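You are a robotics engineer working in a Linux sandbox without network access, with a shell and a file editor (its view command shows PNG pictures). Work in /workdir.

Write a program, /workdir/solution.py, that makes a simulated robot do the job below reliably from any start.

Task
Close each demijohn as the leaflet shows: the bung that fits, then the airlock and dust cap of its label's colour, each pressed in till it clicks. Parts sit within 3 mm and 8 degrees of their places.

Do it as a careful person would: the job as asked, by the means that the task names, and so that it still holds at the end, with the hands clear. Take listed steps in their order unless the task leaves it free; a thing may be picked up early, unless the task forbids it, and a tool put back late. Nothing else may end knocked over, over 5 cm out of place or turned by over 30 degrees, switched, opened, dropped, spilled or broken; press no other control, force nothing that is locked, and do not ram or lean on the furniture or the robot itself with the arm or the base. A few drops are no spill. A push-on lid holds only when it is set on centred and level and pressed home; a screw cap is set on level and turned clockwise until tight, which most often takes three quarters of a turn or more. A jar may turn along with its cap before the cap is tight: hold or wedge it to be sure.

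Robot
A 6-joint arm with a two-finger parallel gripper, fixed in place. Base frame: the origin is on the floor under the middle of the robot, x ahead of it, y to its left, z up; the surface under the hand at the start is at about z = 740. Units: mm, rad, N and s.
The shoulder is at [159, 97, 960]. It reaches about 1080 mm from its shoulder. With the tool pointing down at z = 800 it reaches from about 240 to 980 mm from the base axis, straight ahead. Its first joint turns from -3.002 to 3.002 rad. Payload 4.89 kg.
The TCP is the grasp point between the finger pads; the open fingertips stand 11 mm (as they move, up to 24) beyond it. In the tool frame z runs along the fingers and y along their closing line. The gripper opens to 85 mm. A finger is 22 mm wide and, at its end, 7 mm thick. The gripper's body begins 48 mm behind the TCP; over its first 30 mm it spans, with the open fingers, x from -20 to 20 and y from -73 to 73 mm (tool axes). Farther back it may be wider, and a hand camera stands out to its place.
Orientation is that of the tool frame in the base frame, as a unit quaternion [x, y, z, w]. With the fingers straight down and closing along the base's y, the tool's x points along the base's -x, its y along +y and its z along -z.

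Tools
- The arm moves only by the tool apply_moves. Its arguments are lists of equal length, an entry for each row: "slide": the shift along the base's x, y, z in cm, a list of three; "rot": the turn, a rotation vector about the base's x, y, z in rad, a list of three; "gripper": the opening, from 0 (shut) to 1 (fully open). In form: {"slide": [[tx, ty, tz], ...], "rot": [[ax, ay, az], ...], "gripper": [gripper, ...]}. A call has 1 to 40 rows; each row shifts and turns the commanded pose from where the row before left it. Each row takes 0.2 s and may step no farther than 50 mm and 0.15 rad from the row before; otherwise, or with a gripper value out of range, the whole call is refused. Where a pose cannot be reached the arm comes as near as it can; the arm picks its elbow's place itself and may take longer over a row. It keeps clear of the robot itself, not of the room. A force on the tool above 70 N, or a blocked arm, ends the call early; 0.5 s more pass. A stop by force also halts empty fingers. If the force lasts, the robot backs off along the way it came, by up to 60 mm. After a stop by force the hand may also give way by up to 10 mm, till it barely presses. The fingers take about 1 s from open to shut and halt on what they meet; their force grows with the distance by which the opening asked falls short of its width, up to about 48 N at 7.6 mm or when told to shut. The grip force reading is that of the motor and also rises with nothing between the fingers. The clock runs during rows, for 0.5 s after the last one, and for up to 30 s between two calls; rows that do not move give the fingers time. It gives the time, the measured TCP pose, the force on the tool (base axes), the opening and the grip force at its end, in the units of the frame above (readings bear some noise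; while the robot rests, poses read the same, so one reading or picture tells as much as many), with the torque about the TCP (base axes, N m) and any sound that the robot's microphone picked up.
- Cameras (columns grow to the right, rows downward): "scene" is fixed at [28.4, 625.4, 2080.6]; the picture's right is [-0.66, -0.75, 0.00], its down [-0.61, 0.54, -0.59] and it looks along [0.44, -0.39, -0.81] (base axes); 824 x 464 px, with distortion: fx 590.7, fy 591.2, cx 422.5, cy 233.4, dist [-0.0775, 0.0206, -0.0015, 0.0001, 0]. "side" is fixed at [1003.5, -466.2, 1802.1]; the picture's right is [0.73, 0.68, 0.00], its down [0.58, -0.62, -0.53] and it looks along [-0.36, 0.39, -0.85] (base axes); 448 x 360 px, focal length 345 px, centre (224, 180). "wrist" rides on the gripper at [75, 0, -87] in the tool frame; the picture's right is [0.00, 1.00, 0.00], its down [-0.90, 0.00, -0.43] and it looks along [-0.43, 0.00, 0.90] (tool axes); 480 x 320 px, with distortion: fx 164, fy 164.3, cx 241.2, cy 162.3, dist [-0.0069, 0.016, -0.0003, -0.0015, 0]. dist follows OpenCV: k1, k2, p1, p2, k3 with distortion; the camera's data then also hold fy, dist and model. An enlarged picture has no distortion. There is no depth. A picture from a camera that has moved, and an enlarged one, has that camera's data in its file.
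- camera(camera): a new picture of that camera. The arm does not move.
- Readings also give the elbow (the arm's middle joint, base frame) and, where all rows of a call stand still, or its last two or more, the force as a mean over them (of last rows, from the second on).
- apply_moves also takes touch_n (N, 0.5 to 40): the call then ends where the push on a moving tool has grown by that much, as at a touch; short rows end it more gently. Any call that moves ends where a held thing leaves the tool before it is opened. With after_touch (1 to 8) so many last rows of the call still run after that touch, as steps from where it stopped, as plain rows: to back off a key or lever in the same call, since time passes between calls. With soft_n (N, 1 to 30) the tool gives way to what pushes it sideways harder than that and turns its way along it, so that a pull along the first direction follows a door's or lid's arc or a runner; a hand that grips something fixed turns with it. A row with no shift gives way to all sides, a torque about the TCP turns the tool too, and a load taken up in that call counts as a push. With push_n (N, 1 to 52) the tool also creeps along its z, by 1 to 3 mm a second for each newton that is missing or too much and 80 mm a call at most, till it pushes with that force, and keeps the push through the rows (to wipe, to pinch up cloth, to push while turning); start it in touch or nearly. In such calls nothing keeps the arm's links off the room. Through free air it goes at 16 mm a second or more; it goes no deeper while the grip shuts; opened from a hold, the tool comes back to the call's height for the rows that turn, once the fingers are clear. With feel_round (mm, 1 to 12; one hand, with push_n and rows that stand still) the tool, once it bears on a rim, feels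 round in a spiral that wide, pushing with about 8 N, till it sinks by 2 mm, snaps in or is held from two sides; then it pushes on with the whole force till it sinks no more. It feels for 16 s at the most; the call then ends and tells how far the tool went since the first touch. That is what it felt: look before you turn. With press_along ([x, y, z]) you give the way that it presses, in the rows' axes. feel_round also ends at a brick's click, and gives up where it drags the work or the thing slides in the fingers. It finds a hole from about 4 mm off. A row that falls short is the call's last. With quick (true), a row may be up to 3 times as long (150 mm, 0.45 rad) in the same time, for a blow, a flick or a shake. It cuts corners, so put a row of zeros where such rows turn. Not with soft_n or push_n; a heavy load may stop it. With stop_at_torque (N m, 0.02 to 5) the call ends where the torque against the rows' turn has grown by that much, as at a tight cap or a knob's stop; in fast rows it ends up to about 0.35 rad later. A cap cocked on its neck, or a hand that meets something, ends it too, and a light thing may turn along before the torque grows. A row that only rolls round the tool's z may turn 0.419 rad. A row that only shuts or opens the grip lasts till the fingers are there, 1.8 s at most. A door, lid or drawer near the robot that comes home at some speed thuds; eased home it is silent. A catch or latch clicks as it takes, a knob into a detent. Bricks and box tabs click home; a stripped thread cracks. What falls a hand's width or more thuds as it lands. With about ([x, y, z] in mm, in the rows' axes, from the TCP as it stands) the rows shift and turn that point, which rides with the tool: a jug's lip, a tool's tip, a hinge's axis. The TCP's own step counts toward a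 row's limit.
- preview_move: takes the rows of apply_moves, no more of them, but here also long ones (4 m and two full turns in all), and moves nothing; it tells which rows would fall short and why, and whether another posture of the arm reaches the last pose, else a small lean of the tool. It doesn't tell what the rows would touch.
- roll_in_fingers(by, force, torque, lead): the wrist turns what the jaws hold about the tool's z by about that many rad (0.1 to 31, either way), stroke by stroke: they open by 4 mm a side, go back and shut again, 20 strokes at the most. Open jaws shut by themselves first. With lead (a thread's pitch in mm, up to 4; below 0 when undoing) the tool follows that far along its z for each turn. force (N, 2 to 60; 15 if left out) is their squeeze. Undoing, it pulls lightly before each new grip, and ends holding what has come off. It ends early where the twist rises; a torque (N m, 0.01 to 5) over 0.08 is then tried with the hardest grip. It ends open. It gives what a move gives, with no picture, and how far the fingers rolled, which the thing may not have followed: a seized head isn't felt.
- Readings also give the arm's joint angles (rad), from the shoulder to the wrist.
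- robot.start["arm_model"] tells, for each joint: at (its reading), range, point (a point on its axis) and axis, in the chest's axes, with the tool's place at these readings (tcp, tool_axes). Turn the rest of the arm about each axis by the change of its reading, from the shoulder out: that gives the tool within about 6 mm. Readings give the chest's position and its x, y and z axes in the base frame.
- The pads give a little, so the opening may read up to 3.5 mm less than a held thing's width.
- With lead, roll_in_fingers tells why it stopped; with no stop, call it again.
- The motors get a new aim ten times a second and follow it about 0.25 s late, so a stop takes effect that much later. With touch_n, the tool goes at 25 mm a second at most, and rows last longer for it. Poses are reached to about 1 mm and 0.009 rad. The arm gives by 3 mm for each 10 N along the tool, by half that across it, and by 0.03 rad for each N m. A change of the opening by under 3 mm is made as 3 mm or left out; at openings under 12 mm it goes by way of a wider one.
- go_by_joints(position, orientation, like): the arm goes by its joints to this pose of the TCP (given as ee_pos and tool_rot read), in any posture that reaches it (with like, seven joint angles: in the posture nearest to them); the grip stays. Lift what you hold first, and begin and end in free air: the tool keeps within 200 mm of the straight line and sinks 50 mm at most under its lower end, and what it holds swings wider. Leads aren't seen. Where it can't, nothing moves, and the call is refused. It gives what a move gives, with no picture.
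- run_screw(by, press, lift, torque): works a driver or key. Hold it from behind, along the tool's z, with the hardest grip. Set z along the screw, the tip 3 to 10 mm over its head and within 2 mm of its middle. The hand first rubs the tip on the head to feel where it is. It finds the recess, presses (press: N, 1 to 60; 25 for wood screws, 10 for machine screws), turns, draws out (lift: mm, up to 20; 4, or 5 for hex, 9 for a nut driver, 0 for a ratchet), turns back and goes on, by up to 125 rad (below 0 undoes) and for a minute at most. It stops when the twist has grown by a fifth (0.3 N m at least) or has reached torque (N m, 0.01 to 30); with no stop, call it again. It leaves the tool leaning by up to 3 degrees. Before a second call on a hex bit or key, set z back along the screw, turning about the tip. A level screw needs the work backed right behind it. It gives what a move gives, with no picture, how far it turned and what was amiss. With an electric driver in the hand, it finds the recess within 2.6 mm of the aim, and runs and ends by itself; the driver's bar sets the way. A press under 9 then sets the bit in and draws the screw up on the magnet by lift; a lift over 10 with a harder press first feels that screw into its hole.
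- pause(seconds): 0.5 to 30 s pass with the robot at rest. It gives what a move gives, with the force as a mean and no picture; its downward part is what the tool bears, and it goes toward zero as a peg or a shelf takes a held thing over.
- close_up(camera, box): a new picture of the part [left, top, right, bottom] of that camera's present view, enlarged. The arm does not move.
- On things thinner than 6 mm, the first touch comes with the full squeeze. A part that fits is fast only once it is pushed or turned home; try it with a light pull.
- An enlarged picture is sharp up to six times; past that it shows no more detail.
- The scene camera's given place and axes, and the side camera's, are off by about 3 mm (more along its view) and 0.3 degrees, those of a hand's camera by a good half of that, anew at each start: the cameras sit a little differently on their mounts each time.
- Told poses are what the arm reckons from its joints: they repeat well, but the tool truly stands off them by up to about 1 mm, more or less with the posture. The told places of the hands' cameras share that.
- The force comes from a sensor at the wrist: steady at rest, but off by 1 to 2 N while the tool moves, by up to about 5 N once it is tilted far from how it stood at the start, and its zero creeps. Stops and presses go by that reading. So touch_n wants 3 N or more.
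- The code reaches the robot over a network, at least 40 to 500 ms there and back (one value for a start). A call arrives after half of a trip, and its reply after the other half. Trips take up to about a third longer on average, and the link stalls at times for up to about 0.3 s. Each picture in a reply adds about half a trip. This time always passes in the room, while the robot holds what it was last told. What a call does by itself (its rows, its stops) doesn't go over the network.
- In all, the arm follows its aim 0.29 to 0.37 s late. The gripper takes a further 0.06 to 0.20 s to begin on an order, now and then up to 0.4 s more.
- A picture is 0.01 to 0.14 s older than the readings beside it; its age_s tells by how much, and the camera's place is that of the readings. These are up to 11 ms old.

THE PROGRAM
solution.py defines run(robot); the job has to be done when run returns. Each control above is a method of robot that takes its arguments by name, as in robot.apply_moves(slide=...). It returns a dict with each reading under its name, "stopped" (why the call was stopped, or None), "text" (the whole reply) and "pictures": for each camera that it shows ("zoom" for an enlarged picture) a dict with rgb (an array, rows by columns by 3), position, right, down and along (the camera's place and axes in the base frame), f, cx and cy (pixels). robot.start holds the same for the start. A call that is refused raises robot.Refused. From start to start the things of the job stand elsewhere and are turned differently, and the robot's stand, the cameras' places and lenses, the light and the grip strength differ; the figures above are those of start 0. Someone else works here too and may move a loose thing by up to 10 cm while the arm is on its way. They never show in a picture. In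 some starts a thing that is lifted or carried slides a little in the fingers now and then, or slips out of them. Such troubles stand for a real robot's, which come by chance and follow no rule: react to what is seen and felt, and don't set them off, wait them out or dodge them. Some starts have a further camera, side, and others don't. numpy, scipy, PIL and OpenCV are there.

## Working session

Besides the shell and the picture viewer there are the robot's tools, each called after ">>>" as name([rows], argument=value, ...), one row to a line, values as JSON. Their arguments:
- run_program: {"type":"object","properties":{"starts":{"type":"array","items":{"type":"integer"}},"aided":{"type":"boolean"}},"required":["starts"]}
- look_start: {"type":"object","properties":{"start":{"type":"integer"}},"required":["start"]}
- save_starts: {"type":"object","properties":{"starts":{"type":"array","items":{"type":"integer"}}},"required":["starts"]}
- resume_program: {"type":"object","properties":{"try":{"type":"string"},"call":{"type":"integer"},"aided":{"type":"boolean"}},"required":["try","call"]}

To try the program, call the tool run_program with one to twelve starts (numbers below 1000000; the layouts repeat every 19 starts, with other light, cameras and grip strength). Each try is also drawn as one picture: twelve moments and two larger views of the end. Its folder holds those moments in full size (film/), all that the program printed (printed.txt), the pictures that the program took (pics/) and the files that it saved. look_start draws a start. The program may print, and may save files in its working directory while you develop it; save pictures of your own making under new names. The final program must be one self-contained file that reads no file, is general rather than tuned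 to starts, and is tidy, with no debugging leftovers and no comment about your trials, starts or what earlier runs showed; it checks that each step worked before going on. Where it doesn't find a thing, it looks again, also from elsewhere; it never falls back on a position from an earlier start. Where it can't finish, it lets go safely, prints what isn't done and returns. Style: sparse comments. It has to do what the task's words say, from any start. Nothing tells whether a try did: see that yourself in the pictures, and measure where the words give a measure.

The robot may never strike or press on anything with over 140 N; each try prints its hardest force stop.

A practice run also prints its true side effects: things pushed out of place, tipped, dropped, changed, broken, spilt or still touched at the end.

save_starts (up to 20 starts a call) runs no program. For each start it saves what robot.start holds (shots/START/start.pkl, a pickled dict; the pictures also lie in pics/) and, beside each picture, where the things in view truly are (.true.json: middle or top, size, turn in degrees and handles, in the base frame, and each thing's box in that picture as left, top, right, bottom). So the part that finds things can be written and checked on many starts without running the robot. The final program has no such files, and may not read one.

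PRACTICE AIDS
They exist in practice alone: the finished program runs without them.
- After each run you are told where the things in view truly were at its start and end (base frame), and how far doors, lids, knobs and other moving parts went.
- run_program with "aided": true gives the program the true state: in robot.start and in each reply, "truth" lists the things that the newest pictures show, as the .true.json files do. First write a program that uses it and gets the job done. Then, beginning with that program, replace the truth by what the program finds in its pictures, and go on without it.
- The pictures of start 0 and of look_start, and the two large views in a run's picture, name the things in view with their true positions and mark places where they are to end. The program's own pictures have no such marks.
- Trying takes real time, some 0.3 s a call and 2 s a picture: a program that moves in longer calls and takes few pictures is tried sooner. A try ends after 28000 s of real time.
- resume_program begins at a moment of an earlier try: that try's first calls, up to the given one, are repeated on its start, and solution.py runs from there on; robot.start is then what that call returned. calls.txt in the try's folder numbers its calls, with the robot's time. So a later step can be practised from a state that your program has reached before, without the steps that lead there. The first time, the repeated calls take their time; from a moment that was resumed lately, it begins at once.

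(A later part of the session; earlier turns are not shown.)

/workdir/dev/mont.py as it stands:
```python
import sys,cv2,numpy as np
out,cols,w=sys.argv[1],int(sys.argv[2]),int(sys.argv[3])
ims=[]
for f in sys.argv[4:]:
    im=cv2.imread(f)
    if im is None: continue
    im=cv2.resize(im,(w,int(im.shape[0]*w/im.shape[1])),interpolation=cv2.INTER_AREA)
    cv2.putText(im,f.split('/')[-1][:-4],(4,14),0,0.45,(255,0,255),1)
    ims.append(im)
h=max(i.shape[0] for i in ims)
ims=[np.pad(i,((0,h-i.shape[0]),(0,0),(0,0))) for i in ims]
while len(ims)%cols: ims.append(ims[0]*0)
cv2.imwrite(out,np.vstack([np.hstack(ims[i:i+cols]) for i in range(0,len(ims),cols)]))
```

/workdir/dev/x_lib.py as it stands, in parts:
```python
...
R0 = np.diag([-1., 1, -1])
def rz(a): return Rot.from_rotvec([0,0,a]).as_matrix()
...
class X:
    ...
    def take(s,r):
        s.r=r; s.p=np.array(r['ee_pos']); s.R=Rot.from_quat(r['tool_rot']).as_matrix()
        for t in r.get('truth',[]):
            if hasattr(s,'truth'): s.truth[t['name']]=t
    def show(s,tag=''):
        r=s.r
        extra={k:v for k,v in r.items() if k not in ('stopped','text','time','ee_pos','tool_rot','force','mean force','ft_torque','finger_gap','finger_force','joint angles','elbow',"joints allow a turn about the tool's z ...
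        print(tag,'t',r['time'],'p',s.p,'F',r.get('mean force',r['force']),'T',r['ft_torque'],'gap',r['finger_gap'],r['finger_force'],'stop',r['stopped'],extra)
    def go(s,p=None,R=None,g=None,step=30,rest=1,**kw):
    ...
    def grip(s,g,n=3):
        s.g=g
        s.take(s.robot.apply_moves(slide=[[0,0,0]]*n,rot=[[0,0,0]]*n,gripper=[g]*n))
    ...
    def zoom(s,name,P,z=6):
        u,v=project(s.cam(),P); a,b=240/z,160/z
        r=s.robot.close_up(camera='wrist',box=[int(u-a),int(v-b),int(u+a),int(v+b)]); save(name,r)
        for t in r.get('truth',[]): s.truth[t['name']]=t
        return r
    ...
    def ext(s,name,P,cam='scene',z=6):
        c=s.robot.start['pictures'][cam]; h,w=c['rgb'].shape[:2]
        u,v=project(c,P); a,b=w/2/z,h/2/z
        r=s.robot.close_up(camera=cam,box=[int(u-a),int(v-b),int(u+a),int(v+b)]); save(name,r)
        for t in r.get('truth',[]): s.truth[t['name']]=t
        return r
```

View /workdir/my/m.png

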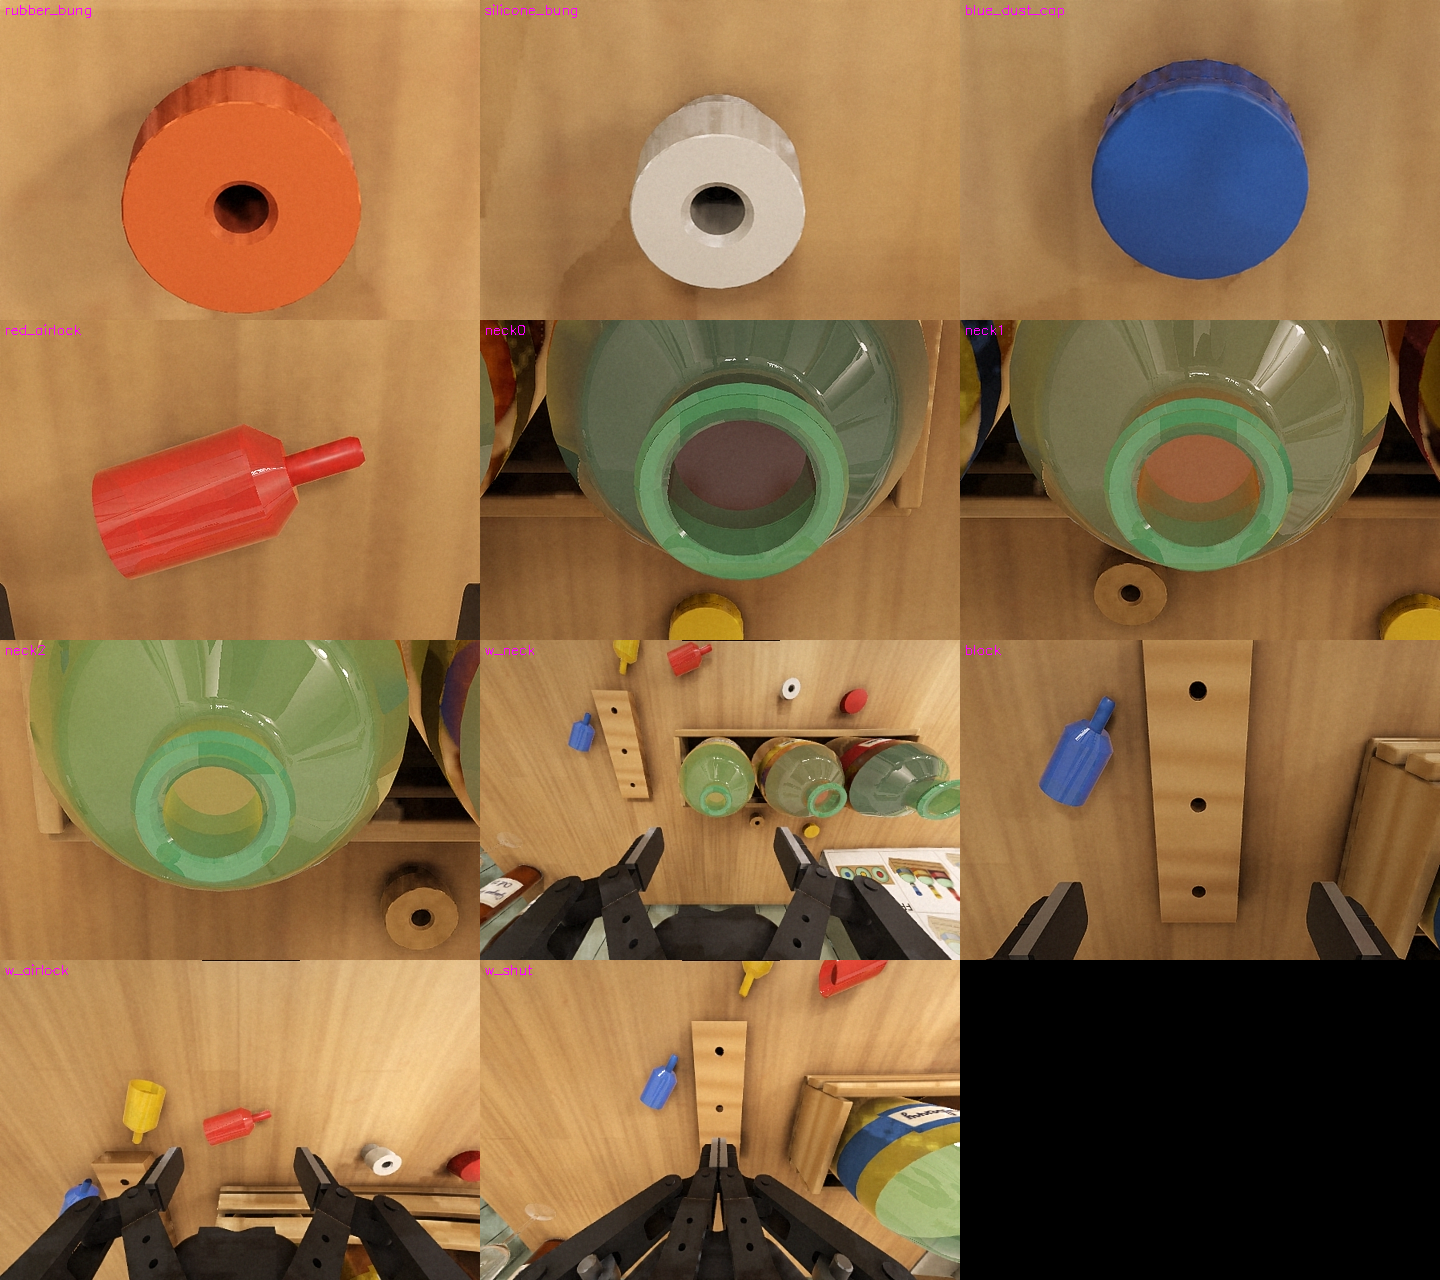

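```bash
cd /workdir/dev; cat > m1.py <<'EOF'
from x_lib import *
def onplane(c,uv,z):
    d=c['along']+c['right']*(uv[0]-c['cx'])/c['f']+c['down']*(uv[1]-c['cy'])/c['f']
    return c['position']+d*(z-c['position'][2])/d[2]
L=lambda n: pickle.load(open(f'../runs/003_start16/{n}.pkl','rb'))['pictures']['zoom']
for n,pts in [('neck0',[(155,165),(368,165),(187,167),(338,167),(262,258)]),('neck1',[(144,165),(331,165),(177,167),(300,167),(237,250)]),('neck2',[(135,170),(295,170),(164,170),(263,170),(215,242)])]:
    print(n,[onplane(L(n),p,936).round(1).tolist() for p in pts])
print([onplane(L('red_airlock'),p,756).round(1).tolist() for p in [(95,155),(128,257),(243,105),(278,212),(283,119),(297,182),(287,138),(294,162),(360,117),(364,143)]])
print([onplane(L('block'),p,764).round(1).tolist() for p in [(238,50),(238,164),(239,251),(229,50),(247,50)]])
print([onplane(L('rubber_bung'),p,770).round(1).tolist() for p in [(122,210),(361,210),(214,209),(269,209),(205,212),(279,212)]])
EOF
python3 m1.py
cat > e2.py <<'EOF'
def press(x,n,dz,fmax,R):
    p=x.p.copy()
    for i in range(n):
        x.take(x.robot.apply_moves(slide=[[0,0,-dz/10],[0,0,0],[0,0,0]],rot=[[0,0,0]]*3,gripper=[x.g]*3)); x.show(f'  {i}')
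        if x.r['mean force'][2]>fmax or x.r['stopped']: break
def run(robot):
    x=X(robot)
    T=x.truth
    c=np.array(T['rubber bung']['centre'])
    x.go([x.p[0],x.p[1],1050],R0); x.go([c[0],c[1],1050],R0); x.go([c[0],c[1],830],R0,g=0.7)
    x.go([c[0],c[1],780],R0,step=10); x.show('pre')
    x.grip(0); x.show('grip')
    x.go([c[0],c[1],1000],R0); x.show('lift')
    x.zoom('held_bung',x.p+[0,0,-25],2.5)
    x.ext('held_bung_scene',x.p+[0,0,-20]); x.ext('held_bung_side',x.p+[0,0,-20],'side')
    x.go([695,120,1000],R0); x.go([695,120,979],R0,step=10); x.show('above')
    x.zoom('bung_over',x.p+[0,0,-25],2.5)
    press(x,30,1.5,55,R0)
    x.zoom('bung_in',x.p+[0,0,-25],2.5)
    x.grip(0.8); x.show('open'); x.go([695,120,1020],R0); x.zoom('bung_done',[695,120,950],4)
    x.ext('bung_done_scene',[695,120,950]); print(x.truth['rubber bung'])
    # airlock
    t=T['red airlock']; c=np.array(t['centre']); a=np.radians(t['yaw'])
    s=np.array([-np.sin(a),np.cos(a),0])
    x.go([c[0],c[1],1020],R0)
    ph=np.radians(45)
    z=s*np.cos(ph)+np.array([0,0,-1])*np.sin(ph); y=np.cross(s,[0,0,1]); xx=np.cross(y,z)
    if xx[2]<0: xx,y=-xx,-y
    R=np.column_stack([xx,y,z]); gp=c-s*14+[0,0,0]
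    x.go(gp-z*200,R,g=0.7); x.show('tilt'); x.go(gp-z*70,R); x.zoom('air_pre',c,3)
    x.go(gp-z*16,R,step=10); x.show('pre'); x.grip(0); x.show('grip')
    x.go(x.p+[0,0,300],R); x.show('lift'); x.zoom('air_held',x.p+z*25,2); print(x.truth['red airlock'])
    s2=np.array([1.,0,0]); z2=s2*np.sin(ph)+np.array([0,0,-1])*np.cos(ph)
    # stem direction in the tool frame must map to straight down
    st=R.T@s; print('stem in tool',st)
    y2=np.array([0,1.,0]); R2=np.column_stack([np.cross(y2,z2),y2,z2])
    if (R2@st)[2]>-0.9: R2=R2@rz(np.pi)
    print(R2@st)
    pickle.dump((R,R2,gp,s),open('air.pkl','wb'))
EOF
cat x_lib.py e2.py > ../solution.py
```

```text
neck0 [[694.4, 100.6, 936.0], [694.3, 146.6, 936.0], [694.9, 107.5, 936.0], [694.8, 140.1, 936.0], [717.7, 124.0, 936.0]]
neck1 [[693.8, -21.5, 936.0], [693.6, 19.1, 936.0], [694.2, -14.3, 936.0], [694.1, 12.4, 936.0], [715.1, -1.3, 936.0]]
neck2 [[694.9, -143.1, 936.0], [694.8, -108.1, 936.0], [694.9, -136.8, 936.0], [694.9, -115.1, 936.0], [712.9, -125.8, 936.0]]
[[514.6, -206.4, 756.0], [546.7, -200.0, 756.0], [500.3, -167.0, 756.0], [531.8, -157.3, 756.0], [504.1, -156.6, 756.0], [522.4, -152.3, 756.0], [509.5, -155.4, 756.0], [516.4, -153.4, 756.0], [503.5, -136.7, 756.0], [510.8, -135.1, 756.0]]
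[[596.5, -311.5, 764.0], [665.5, -311.7, 764.0], [735.0, -311.1, 764.0], [596.5, -316.6, 764.0], [596.5, -306.4, 764.0]]
[[646.0, 429.6, 770.0], [646.1, 468.9, 770.0], [645.9, 444.7, 770.0], [645.9, 453.7, 770.0], [646.4, 443.2, 770.0], [646.5, 455.4, 770.0]]
```

>>> run_program(starts=[16], aided=true)

```text
start 16: the program ran to its end; ended at 88 s after 55 calls; force stops 0; side effects: wine lock0 is still touched; picture: runs/004_start16/film.png
truly, at the start (base frame, mm): rubber bung middle [646.0, 450.0, 755.0], turned -18.0 degrees; cork bung middle [827.0, -33.0, 755.0], turned 13.0 degrees; silicone bung middle [563.0, -1.0, 755.0], turned 138.0 degrees; red airlock middle [517.0, -167.0, 756.0], turned 19.0 degrees; yellow airlock middle [509.0, -271.0, 756.0], turned -115.0 degrees; blue airlock middle [629.0, -382.0, 756.0], turned 56.0 degrees; red dust cap middle [580.0, 124.0, 747.0], turned 145.0 degrees; yellow dust cap middle [863.0, 112.0, 747.0], turned 13.0 degrees; blue dust cap middle [485.0, 277.0, 747.0], turned -102.0 degrees; demijohn carrier middle [695.0, 0.0, 838.0], turned -90.0 degrees; airlock block middle [665.0, -310.0, 752.0], turned -90.0 degrees
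truly, at the end (base frame, mm): rubber bung middle [693.0, 127.0, 945.0], turned -18.0 degrees; cork bung middle [827.0, -33.0, 755.0], turned 13.0 degrees; silicone bung middle [563.0, -1.0, 755.0], turned 138.0 degrees; red airlock middle [517.0, -167.0, 1055.0], turned 19.0 degrees; yellow airlock middle [509.0, -271.0, 756.0], turned -115.0 degrees; blue airlock middle [629.0, -382.0, 756.0], turned 56.0 degrees; red dust cap middle [580.0, 124.0, 747.0], turned 145.0 degrees; yellow dust cap middle [863.0, 112.0, 747.0], turned 13.0 degrees; blue dust cap middle [485.0, 277.0, 747.0], turned -102.0 degrees; demijohn carrier middle [695.0, 0.0, 838.0], turned -90.0 degrees; airlock block middle [665.0, -310.0, 752.0], turned -90.0 degrees
F [-5.15, 5.28, 39.18] T [-0.23, 0.11, -0.02] gap 40.0 48.7 stop None {}
  15 t 46.3 p [695.6 121.6 974.7] F [-5.57, 5.37, 41.37] T [-0.27, 0.09, -0.01] gap 40.5 48.6 stop None {}
  16 t 47.7 p [695.6 121.6 973.9] F [-5.65, 5.18, 42.67] T [-0.29, 0.07, -0.02] gap 40.5 49.1 stop None {}
  17 t 49.1 p [696.3 121.7 971.1] F [-4.9, 5.16, 41.18] T [-0.3, 0.08, 0.01] gap 40.5 48.2 stop None {}
  18 t 50.6 p [696.4 121.5 968.6] F [-4.33, 4.69, 38.05] T [-0.26, 0.11, -0.01] gap 40.0 48.6 stop None {}
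  19 t 52.0 p [696.6 121.5 966.7] F [-4.31, 3.24, 37.81] T [-0.3, 0.09, -0.01] gap 40.0 48.3 stop None {}
  20 t 53.4 p [696.6 121.3 966.1] F [-2.22, 3.74, 37.72] T [-0.33, 0.02, -0.01] gap 40.0 48.7 stop None {}
  21 t 54.8 p [696.9 121.5 964.5] F [-2.33, 3.95, 38.0] T [-0.34, 0.0, -0.01] gap 40.0 49.2 stop None {}
  22 t 56.2 p [696.9 121.5 962.9] F [-2.08, 3.94, 38.0] T [-0.33, 0.02, 0.01] gap 40.0 49.1 stop None {}
  23 t 57.6 p [696.8 121.3 961.3] F [-1.64, 4.2, 38.2] T [-0.37, 0.07, 0.01] gap 40.0 48.7 stop None {}
  24 t 59.1 p [696.8 121.1 959.4] F [-1.47, 3.88, 38.46] T [-0.4, 0.03, 0.02] gap 40.0 48.5 stop None {}
  25 t 60.5 p [696.9 120.9 959.1] F [-1.66, 2.3, 39.32] T [-0.17, 0.1, 0.15] gap 40.0 48.8 stop None {}
  26 t 61.9 p [697.  120.9 958.9] F [-2.28, 1.9, 43.43] T [-0.28, 0.12, 0.08] gap 39.7 48.7 stop None {}
  27 t 63.3 p [697.3 121.2 958.8] F [-2.37, 1.46, 45.26] T [1.01, 0.42, 0.03] gap 39.7 48.7 stop None {}
  28 t 64.7 p [697.3 121.3 958.6] F [-2.59, 0.91, 47.28] T [0.79, 0.46, 0.06] gap 40.0 48.6 stop None {}
  29 t 66.2 p [697.3 121.3 958.5] F [-3.09, 0.45, 49.27] T [1.08, 0.59, 0.05] gap 40.0 47.7 stop None {}
open t 69.2 p [698.9 121.1 958.6] F [0.01, 0.17, 0.93] T [-0.05, 0.01, 0.0] gap 68.3 0.0 stop None {}
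{'name': 'rubber bung', 'centre': [693.0, 127.0, 945.0], 'size': [40.0, 38.0, 30.0], 'yaw': -18.0, 'tilt': 26, 'foot_top_z': [919.0, 970.0]}
tilt t 78.3 p [ 567.6 -313.9  897.1] F [2.3, 4.8, 0.5] T [-0.48, 0.2, 0.4] gap 59.1 0.1 stop None {}
pre t 83.0 p [ 525.1 -190.6  767.9] F [2.4, 4.4, 0.8] T [-0.48, 0.19, 0.39] gap 59.1 0.1 stop None {}
grip t 85.1 p [ 525.  -190.7  768. ] F [2.25, 4.25, 1.1] T [-0.51, 0.19, 0.4] gap 32.1 49.0 stop None {}
lift t 88.1 p [ 525.3 -190.5 1068.3] F [2.6, 4.1, 0.1] T [-0.39, 0.24, 0.41] gap 32.1 48.7 stop None {}
{'name': 'red airlock', 'centre': [517.0, -167.0, 1056.0], 'size': [32.0, 31.0, 70.0], 'yaw': 19.0, 'tilt': 90, 'foot_top_z': [1040.0, 1071.0]}
stem in tool [ 0.71 -0.    0.71]
[-0. -0. -1.]
```

```bash
cd /workdir/runs/004_start16; head -24 printed.txt | cut -c1-150; python3 ../../dev/mont.py ../../my/m.png 3 480 held_bung.png held_bung_scene.png bung_over.png bung_done_scene.png air_pre.png air_held.png
```

```text
pre t 12.0 p [646.  450.8 779.9] F [0.0, 0.2, 0.4] T [-0.02, -0.02, 0.01] gap 59.1 0.0 stop None {}
grip t 14.2 p [646.2 450.7 780.9] F [-0.05, -0.08, 1.81] T [0.02, 0.01, 0.01] gap 32.7 46.5 stop None {}
lift t 16.8 p [646.1 450.1 999.9] F [-0.2, 0.0, -0.4] T [0.01, -0.04, -0.01] gap 32.7 46.1 stop None {}
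above t 23.3 p [695.5 120.3 978.8] F [0.1, -0.2, 0.0] T [0.03, 0.01, 0.02] gap 40.0 49.3 stop None {}
  0 t 25.1 p [695.6 120.5 977.3] F [-0.17, -0.22, 0.25] T [0.05, -0.07, 0.01] gap 40.0 48.9 stop None {}
  1 t 26.5 p [695.3 120.5 976.2] F [-0.17, -0.21, 0.47] T [0.05, -0.03, 0.0] gap 40.0 48.5 stop None {}
  2 t 27.9 p [695.3 120.5 976.1] F [-0.83, 0.1, 4.61] T [-0.05, -0.03, 0.0] gap 40.0 48.5 stop None {}
  3 t 29.3 p [695.3 120.5 976.1] F [-1.22, 0.12, 6.87] T [-0.04, -0.02, 0.0] gap 40.0 48.6 stop None {}
  4 t 30.7 p [695.4 120.5 976.1] F [-2.21, 0.4, 10.85] T [-0.05, 0.0, -0.02] gap 40.0 49.1 stop None {}
  5 t 32.1 p [695.3 120.6 976.1] F [-2.75, 0.49, 13.09] T [-0.09, -0.03, -0.02] gap 40.0 49.0 stop None {}
  6 t 33.6 p [695.3 120.6 976. ] F [-3.73, 0.8, 17.15] T [-0.13, -0.03, -0.02] gap 40.0 48.5 stop None {}
  7 t 35.0 p [695.3 120.7 976. ] F [-3.89, 0.91, 19.22] T [-0.13, 0.03, -0.02] gap 40.0 48.9 stop None {}
  8 t 36.4 p [695.3 120.8 976. ] F [-4.57, 1.16, 23.18] T [-0.17, 0.15, -0.01] gap 40.0 48.6 stop None {}
  9 t 37.8 p [695.4 120.9 975.9] F [-4.86, 1.36, 25.28] T [-0.17, 0.14, -0.03] gap 40.0 48.6 stop None {}
  10 t 39.2 p [695.4 121.1 975.6] F [-5.16, 1.65, 27.17] T [-0.22, 0.07, -0.03] gap 40.0 48.8 stop None {}
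  11 t 40.6 p [695.5 121.4 975.2] F [-5.67, 2.16, 30.81] T [-0.24, 0.14, -0.03] gap 40.0 48.9 stop None {}
  12 t 42.0 p [695.6 121.3 975.1] F [-7.19, 3.88, 33.74] T [-0.18, 0.11, -0.03] gap 40.0 48.4 stop None {}
  13 t 43.4 p [695.6 121.3 975.1] F [-4.54, 4.82, 35.49] T [-0.22, 0.14, -0.02] gap 40.0 48.9 stop None {}
  14 t 44.8 p [695.6 121.4 974.8] F [-5.15, 5.28, 39.18] T [-0.23, 0.11, -0.02] gap 40.0 48.7 stop None {}
  15 t 46.3 p [695.6 121.6 974.7] F [-5.57, 5.37, 41.37] T [-0.27, 0.09, -0.01] gap 40.5 48.6 stop None {}
  16 t 47.7 p [695.6 121.6 973.9] F [-5.65, 5.18, 42.67] T [-0.29, 0.07, -0.02] gap 40.5 49.1 stop None {}
  17 t 49.1 p [696.3 121.7 971.1] F [-4.9, 5.16, 41.18] T [-0.3, 0.08, 0.01] gap 40.5 48.2 stop None {}
  18 t 50.6 p [696.4 121.5 968.6] F [-4.33, 4.69, 38.05] T [-0.26, 0.11, -0.01] gap 40.0 48.6 stop None {}
  19 t 52.0 p [696.6 121.5 966.7] F [-4.31, 3.24, 37.81] T [-0.3, 0.09, -0.01] gap 40.0 48.3 stop None {}
```

View /workdir/my/m.png

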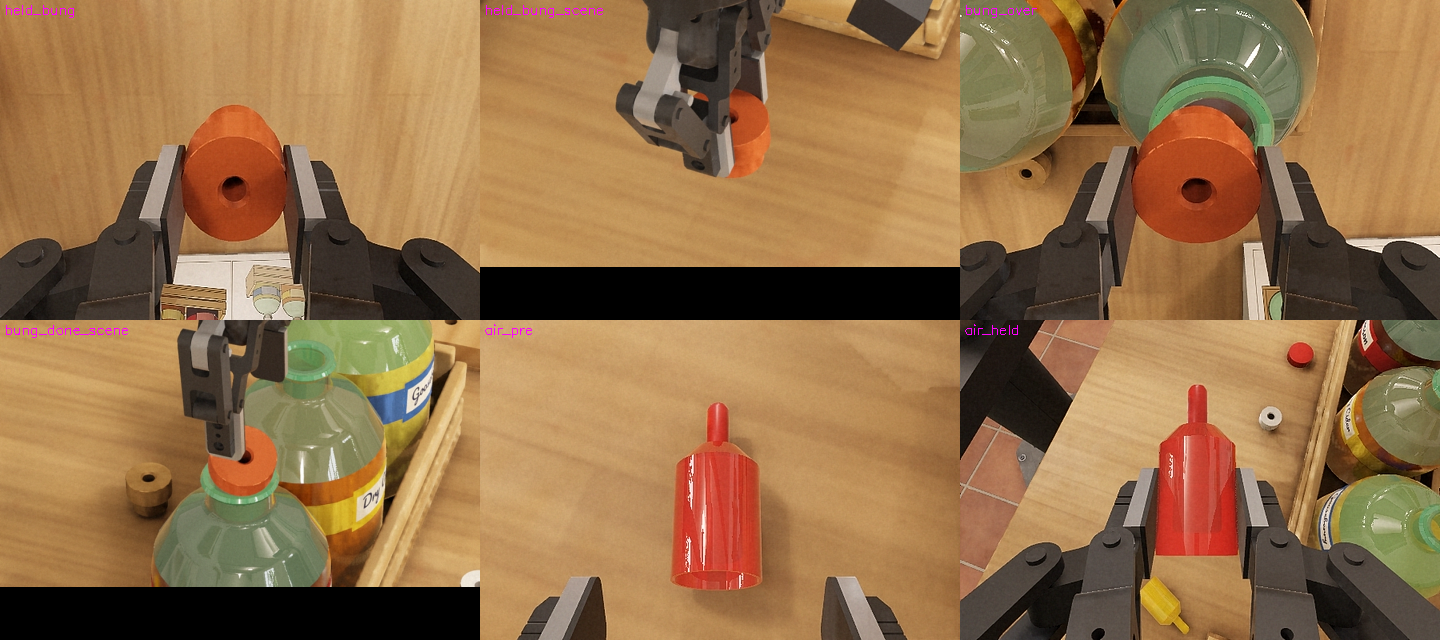

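```bash
cd /workdir/dev; cat > e3.py <<'EOF'
def rel(x,d,rest=2,w=(0,0,0),**kw):
    x.take(x.robot.apply_moves(slide=[(np.array(d)/10).tolist()]+[[0,0,0]]*rest,rot=[list(w)]+[[0,0,0]]*rest,gripper=[x.g]*(rest+1),**kw))
def fine(x,p,R):
    for i in range(3):
        x.go(p,R,rest=2)
        if np.abs(x.p-p).max()<0.35: break
def press(x,n,dz,fmax):
    f0=np.array(x.r['force'])
    for i in range(n):
        rel(x,[0,0,-dz]); x.show(f'  {i}')
        if x.r['mean force'][2]-f0[2]>fmax or x.r['stopped'] or 'click' in x.r['text']: break
def run(robot):
    x=X(robot)
    T=x.truth
    c=np.array(T['rubber bung']['centre'])
    x.go([x.p[0],x.p[1],1050],R0); x.go([c[0],c[1],1050],R0); x.go([c[0],c[1],830],R0,g=0.7)
    for i in range(8):
        rel(x,[0.3,0.3,0.3]); print('small',x.p,Rot.from_matrix(x.R@R0.T).as_rotvec()*1000)
    for i in range(4):
        rel(x,[-0.3,-0.3,-0.3]); print('small',x.p,Rot.from_matrix(x.R@R0.T).as_rotvec()*1000)
    for i in range(4):
        rel(x,[0,0,0],w=(0.003,0,0)); print('rot',x.p,Rot.from_matrix(x.R@R0.T).as_rotvec()*1000)
    x.go([c[0],c[1],780],R0,step=10); x.show('pre')
    x.grip(36/85); x.show('grip')
    x.go([c[0],c[1],1000],R0); x.show('lift')
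    x.go([695,125,1000],R0); x.show('over'); fine(x,np.array([695,125,979]),R0); x.show('above')
    press(x,30,1.5,45)
    print(x.r['text'])
    x.grip(0.8); x.show('open'); x.go([695,125,1020],R0); x.zoom('bung_done',[695,125,950],4)
    x.ext('bung_done_scene',[695,125,950]); print(x.truth['rubber bung'])
    top=x.truth['rubber bung']['foot_top_z'][1]
    # airlock
    t=T['red airlock']; c=np.array(t['centre']); a=np.radians(t['yaw'])
    s=np.array([-np.sin(a),np.cos(a),0])
    x.go([c[0],c[1],1020],R0)
    ph=np.radians(45)
    z=s*np.cos(ph)+np.array([0,0,-1])*np.sin(ph); y=np.cross(s,[0,0,1]); xx=np.cross(y,z)
    if xx[2]<0: xx,y=-xx,-y
    R=np.column_stack([xx,y,z]); gp=c-s*14+[0,0,0]
    x.go(gp-z*200,R,g=0.7); x.go(gp-z*70,R)
    fine(x,gp-z*16,R); x.show('pre'); x.grip(0); x.show('grip')
    x.go(x.p+[0,0,300],R); x.show('lift'); 
    tip=x.R.T@(c+s*35+[0,0,300]-x.p); print('tip',tip)
    z2=np.array([1.,0,0])*np.sin(ph)+np.array([0,0,-1])*np.cos(ph)
    y2=np.array([0,1.,0]); R2=np.column_stack([np.cross(y2,z2),y2,z2])
    if (R2@(R.T@s))[2]>-0.9: R2=R2@rz(np.pi)
    print(R2)
    x.go(x.p,R0); x.show('level'); x.go([620,125,1100],R0); x.go(x.p,R2); x.show('turned')
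    hole=np.array([695,125,top])
    fine(x,hole+[0,0,12]-R2@tip,R2); x.show('air over'); x.zoom('air_over',hole+[0,0,20],2.5); x.ext('air_over_scene',hole+[0,0,30]); print(x.truth['red airlock'])
    fine(x,hole+[0,0,2]-R2@tip,R2)
    press(x,30,1.5,45)
    x.zoom('air_in',hole+[0,0,20],2.5)
    x.grip(0.8); x.show('open'); x.go(x.p-z2*80,R2); x.ext('air_done_scene',hole+[0,0,20]); print(x.truth['red airlock'])
    x.go(x.p+[0,0,60],R2); x.go(x.p,R0)
    top=x.truth['red airlock']['foot_top_z'][1]
    x.go([695,125,top+70],R0); x.zoom('air_done',[695,125,top],4)
    c=np.array(T['red dust cap']['centre'])
    x.go([c[0],c[1],x.p[2]],R0,g=0.7); x.go([c[0],c[1],800],R0); fine(x,np.array([c[0],c[1],766]),R0); x.grip(34/85); x.show('cap grip')
    x.go([c[0],c[1],top+60],R0); x.show('cap lift'); x.go([695,125,top+60],R0); fine(x,np.array([695,125,top+28]),R0); x.zoom('cap_over',[695,125,top],2.5)
    press(x,30,1.5,45)
    x.grip(0.8); x.show('open'); x.go(x.p+[0,0,60],R0); x.ext('cap_done_scene',hole+[0,0,20]); print(x.truth['red dust cap']); x.zoom('cap_done',[695,125,top],4)
EOF
cat x_lib.py e3.py > ../solution.py
```

```text
(no output)
```

>>> run_program(starts=[16], aided=true)

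```text
start 16: the program ran to its end; ended at 249 s after 160 calls; force stops 0; side effects: none; picture: runs/005_start16/film.png
truly, at the start (base frame, mm): rubber bung middle [646.0, 450.0, 755.0], turned -18.0 degrees; cork bung middle [827.0, -33.0, 755.0], turned 13.0 degrees; silicone bung middle [563.0, -1.0, 755.0], turned 138.0 degrees; red airlock middle [517.0, -167.0, 756.0], turned 19.0 degrees; yellow airlock middle [509.0, -271.0, 756.0], turned -115.0 degrees; blue airlock middle [629.0, -382.0, 756.0], turned 56.0 degrees; red dust cap middle [580.0, 124.0, 747.0], turned 145.0 degrees; yellow dust cap middle [863.0, 112.0, 747.0], turned 13.0 degrees; blue dust cap middle [485.0, 277.0, 747.0], turned -102.0 degrees; demijohn carrier middle [695.0, 0.0, 838.0], turned -90.0 degrees; airlock block middle [665.0, -310.0, 752.0], turned -90.0 degrees
truly, at the end (base frame, mm): rubber bung middle [695.0, 125.0, 936.0], turned -18.0 degrees; cork bung middle [827.0, -33.0, 755.0], turned 13.0 degrees; silicone bung middle [563.0, -1.0, 755.0], turned 138.0 degrees; red airlock middle [695.0, 125.0, 966.0], turned 91.0 degrees; yellow airlock middle [509.0, -271.0, 756.0], turned -115.0 degrees; blue airlock middle [629.0, -382.0, 756.0], turned 56.0 degrees; red dust cap middle [695.0, 125.0, 1000.0], turned 147.0 degrees; yellow dust cap middle [863.0, 112.0, 747.0], turned 13.0 degrees; blue dust cap middle [485.0, 277.0, 747.0], turned -102.0 degrees; demijohn carrier middle [695.0, 0.0, 838.0], turned -90.0 degrees
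 [ 694.8  125.2 1019.4] F [-1.6, -0.49, 13.44] T [0.05, 0.06, 0.0] gap 37.5 18.3 stop None {}
  10 t 217.4 p [ 694.8  125.2 1019.3] F [-1.96, -0.48, 15.51] T [0.05, 0.08, 0.0] gap 37.5 18.3 stop None {}
  11 t 218.8 p [ 694.8  125.2 1019.2] F [-2.43, -0.47, 19.22] T [0.07, 0.08, 0.0] gap 37.5 18.9 stop None {}
  12 t 220.2 p [ 695.   125.5 1019.3] F [-2.65, -0.5, 21.1] T [0.11, 0.08, 0.0] gap 37.5 18.1 stop None {}
  13 t 221.6 p [ 694.9  125.5 1017.3] F [-2.38, -0.54, 21.48] T [0.1, 0.07, 0.0] gap 37.5 18.4 stop None {}
  14 t 223.0 p [ 695.4  125.5 1016. ] F [-2.2, -0.28, 21.33] T [0.08, 0.04, -0.02] gap 37.5 18.2 stop None {}
  15 t 224.4 p [ 695.2  125.5 1014.6] F [-2.14, -0.24, 21.3] T [0.07, 0.09, -0.01] gap 37.5 17.7 stop None {}
  16 t 225.8 p [ 695.6  125.6 1012.8] F [-2.16, -0.14, 21.1] T [0.07, 0.05, -0.01] gap 37.5 18.2 stop None {}
  17 t 227.2 p [ 695.7  125.5 1011. ] F [-1.31, 0.1, 20.96] T [0.07, 0.04, 0.0] gap 37.5 17.6 stop None {}
  18 t 228.8 p [ 696.1  125.3 1009.1] F [-1.95, -0.07, 20.87] T [0.06, 0.01, 0.01] gap 37.5 17.5 stop None {}
  19 t 230.2 p [ 695.8  125.3 1007.9] F [0.29, 0.45, 20.71] T [0.04, 0.06, -0.01] gap 37.5 18.0 stop None {}
  20 t 231.6 p [ 695.6  125.2 1006.3] F [-0.58, 0.41, 20.57] T [0.05, -0.01, 0.01] gap 37.5 17.1 stop None {}
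  21 t 233.0 p [ 695.7  125.1 1004.5] F [-1.06, 0.36, 20.33] T [0.06, -0.03, 0.0] gap 37.3 17.2 stop None {}
  22 t 234.4 p [ 695.6  125.1 1003.5] F [0.19, 0.69, 20.17] T [0.04, 0.01, 0.0] gap 37.3 17.4 stop None {}
  23 t 235.8 p [ 696.   125.2 1001.6] F [-0.93, 0.29, 20.15] T [0.07, 0.0, 0.01] gap 37.3 16.6 stop None {}
  24 t 237.2 p [ 696.2  125.  1000.6] F [0.17, 0.64, 19.99] T [0.05, 0.05, 0.0] gap 37.3 16.9 stop None {}
  25 t 238.6 p [696.1 124.9 998.8] F [-0.04, 0.77, 20.02] T [0.03, 0.03, -0.01] gap 37.3 16.9 stop None {}
  26 t 240.1 p [696.1 125.1 997.6] F [-0.13, 0.77, 19.74] T [0.02, 0.01, 0.0] gap 37.3 16.4 stop None {}
  27 t 241.5 p [696.2 124.9 996.1] F [-0.1, 0.91, 20.26] T [0.05, 0.06, -0.01] gap 37.5 18.0 stop None {}
  28 t 242.9 p [696.  125.1 994.9] F [0.12, 0.86, 20.88] T [0.06, 0.08, -0.02] gap 38.1 18.4 stop None {}
  29 t 244.3 p [695.9 125.  993.7] F [0.3, 0.66, 20.99] T [0.07, 0.06, -0.01] gap 38.1 19.3 stop None {}
open t 247.2 p [696.  125.3 994.2] F [0.45, -0.4, 1.21] T [0.06, 0.06, -0.02] gap 68.0 0.1 stop None {}
{'name': 'red dust cap', 'centre': [695.0, 125.0, 1000.0], 'size': [38.0, 38.0, 14.0], 'yaw': 147.0, 'tilt': 0, 'foot_top_z': [993.0, 1007.0]}
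```

```bash
cd /workdir/runs/005_start16; sed -e 's/stop None {}//' -e 's/ t [0-9.]* p / /' -e 's/ T \[[^]]*\]//' printed.txt | head -128 | cut -c1-170; python3 ../../dev/mont.py ../../my/m.png 3 480 bung_done.png air_over.png air_over_scene.png air_in.png air_done_scene.png air_done.png cap_over.png cap_done_scene.png cap_done.png
```

```text
small [646.6 449.8 830.7] [-2.  2.  0.]
small [646.6 450.4 831.3] [-2.  2.  0.]
small [647.5 450.9 831.3] [-2.  2.  0.]
small [647.5 451.  831.4] [-2.  2.  0.]
small [647.5 451.  832.4] [-2.  2.  0.]
small [648.3 451.2 832.2] [-2.  2.  0.]
small [647.8 452.2 832.2] [-2.  2.  0.]
small [648.9 452.5 833.3] [-2.  2.  0.]
small [648.  452.1 833.3] [-2.  2.  0.]
small [647.9 452.2 832.2] [-2.  2.  0.]
small [648.2 451.1 832.3] [-2.  2.  0.]
small [647.2 450.8 832.3] [-2.  2.  0.]
rot [647.2 450.8 832.3] [-2.  2.  0.]
rot [647.1 450.7 832.3] [ 8. -4.  0.]
rot [647.1 450.7 832.3] [ 8. -4.  0.]
rot [647.1 450.7 832.3] [ 8. -4.  0.]
pre [646.2 450.4 779.7] F [-0.1, 0.0, 0.6] gap 59.1 0.0 
grip [646.2 450.4 779.9] F [-0.11, 0.21, 0.96] gap 38.3 7.6 
lift [ 645.8  450.7 1000.2] F [-0.3, 0.1, -0.6] gap 38.3 7.5 
over [696.2 124.7 999.8] F [-0.4, 0.5, -0.1] gap 38.3 7.6 
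above [695.4 124.7 978.7] F [-0.08, 0.09, 0.51] gap 40.0 14.7 
  0 [695.2 124.6 977.7] F [-0.03, 0.25, 0.27] gap 40.0 13.8 
  1 [695.4 124.6 976.7] F [-0.16, 0.27, 0.17] gap 40.0 14.1 
  2 [695.3 124.8 974.4] F [-0.24, 0.08, 0.13] gap 40.0 14.2 
  3 [695.2 124.6 973.6] F [-0.25, 0.1, 0.07] gap 40.0 14.5 
  4 [695.4 124.8 973. ] F [-0.3, 0.37, 2.6] gap 40.0 14.7 
  5 [695.3 124.9 972.9] F [-0.71, 0.53, 5.34] gap 40.0 14.2 
  6 [695.3 125.  972.8] F [-1.46, 0.84, 9.18] gap 40.0 13.5 
  7 [695.3 124.9 967.2] F [0.47, 0.02, 0.03] gap 40.0 14.5 
  8 [695.5 125.  965.3] F [0.04, 0.03, 0.22] gap 40.0 14.3 
  9 [695.3 125.  964.3] F [0.04, 0.15, 0.39] gap 40.0 14.4 
  10 [695.3 125.2 962.3] F [0.11, 0.51, 0.2] gap 40.0 14.8 
  11 [695.4 125.2 962.1] F [0.09, 0.15, 1.96] gap 40.0 14.3 
  12 [695.4 125.2 962. ] F [-0.12, 0.01, 4.99] gap 40.0 14.2 
  13 [695.6 125.2 961.9] F [-0.61, 0.0, 8.82] gap 40.0 14.6 
  14 [695.4 125.1 961.9] F [0.83, 0.59, 10.94] gap 40.0 14.6 
  15 [695.6 125.2 961.8] F [-1.24, 0.37, 13.11] gap 40.0 14.4 
  16 [695.4 125.3 960.7] F [-0.1, 0.98, 14.51] gap 40.0 14.1 
  17 [695.7 125.3 959.4] F [-1.68, 0.53, 14.63] gap 40.0 14.9 
  18 [695.6 125.2 959.3] F [-0.48, 0.94, 16.6] gap 40.0 14.9 
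  19 [695.6 125.2 959.2] F [-1.39, 0.84, 20.9] gap 40.0 19.2 
  20 [695.6 125.2 959.2] F [-1.82, 0.79, 22.86] gap 40.0 18.6 
  21 [695.6 125.2 959.2] F [-2.61, 0.79, 26.92] gap 40.0 18.3 
  22 [695.6 125.2 959.2] F [-3.1, 0.79, 29.2] gap 40.0 18.2 
  23 [695.6 125.2 959.2] F [-3.89, 0.8, 33.18] gap 40.0 18.6 
  24 [695.6 125.2 959.2] F [-4.33, 0.8, 35.41] gap 40.0 18.7 
  25 [695.6 125.2 959.2] F [-5.12, 0.8, 39.4] gap 40.0 18.9 
  26 [695.6 125.2 959.2] F [-5.52, 0.82, 41.65] gap 40.0 19.0 
  27 [695.5 125.2 959.2] F [-6.28, 0.86, 45.65] gap 40.0 19.3 
time: 86.8
ee_pos: [695.5, 125.2, 959.2]
tool_rot: [0.0, 1.0, 0.001, 0.003]
force: [-6.3, 0.7, 45.7]
mean force: [-6.28, 0.86, 45.65]
ft_torque: [0.1, 0.2, 0.04]
finger_gap: 40.0
finger_force: 19.3
joint angles: [-0.014, 0.415, 0.0, 1.546, 1.965, 1.569, -0.014]
elbow: [231.0, 5.0, 1349.0]
joints allow a turn about the tool's z of: [2.967, -2.967]
chest position: [-1.2, -0.1, 959.9]
chest axes: [[1.0, 0.0, 0.0012], [0.0, 1.0, 0.0002], [-0.0012, -0.0002, 1.0]]
open [695.6 125.4 959.3] F [0.0, 0.12, 0.62] gap 68.0 0.1 
{'name': 'rubber bung', 'centre': [695.0, 125.0, 937.0], 'size': [40.0, 38.0, 30.0], 'yaw': -18.0, 'tilt': 0, 'foot_top_z': [922.0, 952.0]}
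pre [ 524.9 -190.8  767. ] F [2.11, 4.17, 1.19] gap 59.9 0.1 
grip [ 524.9 -190.7  767.8] F [2.01, 4.01, 2.07] gap 32.1 48.7 
lift [ 525.1 -190.8 1067.3] F [2.2, 4.1, 0.0] gap 32.1 49.3 
tip [34.45  0.24 50.57]
[[-0.71  0.    0.71]
 [ 0.    1.    0.  ]
 [-0.71  0.   -0.71]]
level [ 525.2 -190.7 1067.4] F [0.1, -0.4, 0.2] gap 32.1 48.8 
turned [ 619.8  124.5 1100.2] F [-1.7, 2.6, -0.5] gap 32.1 48.8 
air over [ 684.1  124.9 1024.4] F [-1.69, 2.6, 0.15] gap 32.1 49.3 
{'name': 'red airlock', 'centre': [696.0, 124.0, 999.0], 'size': [32.0, 31.0, 70.0], 'yaw': 91.0, 'tilt': 0, 'foot_top_z': [964.0, 1034.0]}
  0 [ 683.2  124.6 1012.7] F [-1.78, 2.69, 0.23] gap 32.1 48.9 
  1 [ 683.2  124.6 1010.7] F [-1.74, 2.49, 0.03] gap 32.1 48.8 
  2 [ 683.4  124.6 1009.8] F [-1.82, 2.42, 0.27] gap 32.1 48.4 
  3 [ 683.3  124.4 1007.7] F [-1.85, 2.42, 0.22] gap 32.1 49.3 
  4 [ 683.2  124.8 1006.7] F [-1.72, 2.43, 0.04] gap 32.1 49.0 
  5 [ 683.3  124.5 1005. ] F [-1.71, 2.66, 0.09] gap 32.1 49.0 
  6 [ 683.3  124.8 1003.9] F [-1.68, 2.53, 0.24] gap 32.1 48.9 
  7 [ 683.3  124.7 1001.8] F [-1.77, 2.3, 0.42] gap 32.1 48.7 
  8 [ 683.4  124.8 1000.8] F [-1.7, 2.27, 0.35] gap 32.1 49.0 
  9 [683.2 124.8 998.6] F [-1.77, 2.46, 0.39] gap 32.1 48.8 
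  10 [683.4 124.5 997.7] F [-1.85, 2.35, 0.41] gap 32.1 47.7 
  11 [683.3 124.7 995.7] F [-1.75, 2.36, 0.3] gap 32.1 49.0 
  12 [683.5 124.5 994.7] F [-1.63, 2.56, 0.16] gap 32.1 48.3 
  13 [683.4 124.6 993.8] F [-1.66, 2.68, 1.98] gap 32.1 48.6 
  14 [683.2 124.6 993.7] F [-1.52, 2.59, 4.95] gap 32.1 48.4 
  15 [682.9 124.5 993.7] F [-1.43, 2.59, 7.2] gap 32.1 48.4 
  16 [682.7 124.7 993.5] F [-1.39, 2.65, 11.3] gap 32.1 48.9 
  17 [683.2 124.9 993.5] F [-2.4, 2.21, 13.41] gap 32.1 48.3 
  18 [682.9 124.9 993.3] F [-1.51, 2.57, 17.27] gap 32.1 48.9 
  19 [682.6 124.8 993.3] F [-1.46, 2.55, 19.0] gap 32.1 48.7 
  20 [682.8 125.  993.1] F [-3.26, 2.21, 22.59] gap 32.1 48.9 
  21 [682.4 124.7 992.8] F [-2.2, 2.51, 24.38] gap 32.1 49.0 
  22 [682.5 124.9 992.8] F [-3.74, 2.22, 26.58] gap 32.1 48.5 
  23 [682.6 125.3 992. ] F [-4.14, 2.05, 28.93] gap 32.1 48.8 stop None {'heard': 'snap'}
  24 [682.5 125.1 991.9] F [-4.77, 3.4, 30.62] gap 32.1 48.7 
  25 [682.8 125.4 990.7] F [-2.31, 3.38, 32.56] gap 32.1 48.6 stop None {'heard': 'snap'}
  26 [682.8 125.4 990.7] F [-1.55, 5.64, 34.13] gap 32.1 49.0 
  27 [682.7 125.4 990.7] F [-1.69, 5.83, 37.74] gap 32.1 49.0 
  28 [682.7 125.4 990.7] F [-1.77, 5.89, 39.53] gap 32.1 48.6 
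  29 [682.6 125.4 990.6] F [-1.85, 5.88, 43.23] gap 32.1 48.8 
open [682.6 125.4 990.7] F [-1.56, 2.68, 0.54] gap 68.3 0.0 
{'name': 'red airlock', 'centre': [695.0, 125.0, 966.0], 'size': [32.0, 31.0, 70.0], 'yaw': 91.0, 'tilt': 0, 'foot_top_z': [931.0, 1001.0]}
cap grip [579.7 123.4 766.2] F [0.23, -0.24, 0.86] gap 37.5 18.1 
cap lift [ 579.8  124.4 1061.5] F [-0.1, -0.4, 0.6] gap 37.5 18.4 
  0 [ 694.7  125.  1027.3] F [0.03, -0.23, 1.1] gap 37.5 18.2 
  1 [ 695.5  124.9 1025.6] F [-0.51, -0.28, 1.21] gap 37.5 18.7 
  2 [ 694.9  125.3 1024.4] F [-1.04, 0.03, 2.27] gap 37.5 18.5 
  3 [ 694.8  125.2 1022.6] F [-0.44, -0.33, 1.44] gap 37.5 18.5 
  4 [ 694.7  125.4 1021.4] F [-0.62, -0.01, 1.08] gap 37.5 18.0 
  5 [ 694.9  125.3 1019.6] F [-2.64, -0.74, 1.74] gap 37.5 18.4 
  6 [ 694.7  125.3 1019.6] F [-0.74, -0.74, 3.2] gap 37.5 18.3 
  7 [ 694.7  125.3 1019.5] F [-0.79, -0.66, 7.26] gap 37.5 18.1 
  8 [ 694.7  125.2 1019.4] F [-1.1, -0.61, 9.44] gap 37.5 18.4 
  9 [ 694.8  125.2 1019.4] F [-1.6, -0.49, 13.44] gap 37.5 18.3 
  10 [ 694.8  125.2 1019.3] F [-1.96, -0.48, 15.51] gap 37.5 18.3 
  11 [ 694.8  125.2 1019.2] F [-2.43, -0.47, 19.22] gap 37.5 18.9 
  12 [ 695.   125.5 1019.3] F [-2.65, -0.5, 21.1] gap 37.5 18.1 
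  13 [ 694.9  125.5 1017.3] F [-2.38, -0.54, 21.48] gap 37.5 18.4 
  14 [ 695.4  125.5 1016. ] F [-2.2, -0.28, 21.33] gap 37.5 18.2 
  15 [ 695.2  125.5 1014.6] F [-2.14, -0.24, 21.3] gap 37.5 17.7 
  16 [ 695.6  125.6 1012.8] F [-2.16, -0.14, 21.1] gap 37.5 18.2 
  17 [ 695.7  125.5 1011. ] F [-1.31, 0.1, 20.96] gap 37.5 17.6 
  18 [ 696.1  125.3 1009.1] F [-1.95, -0.07, 20.87] gap 37.5 17.5 
```

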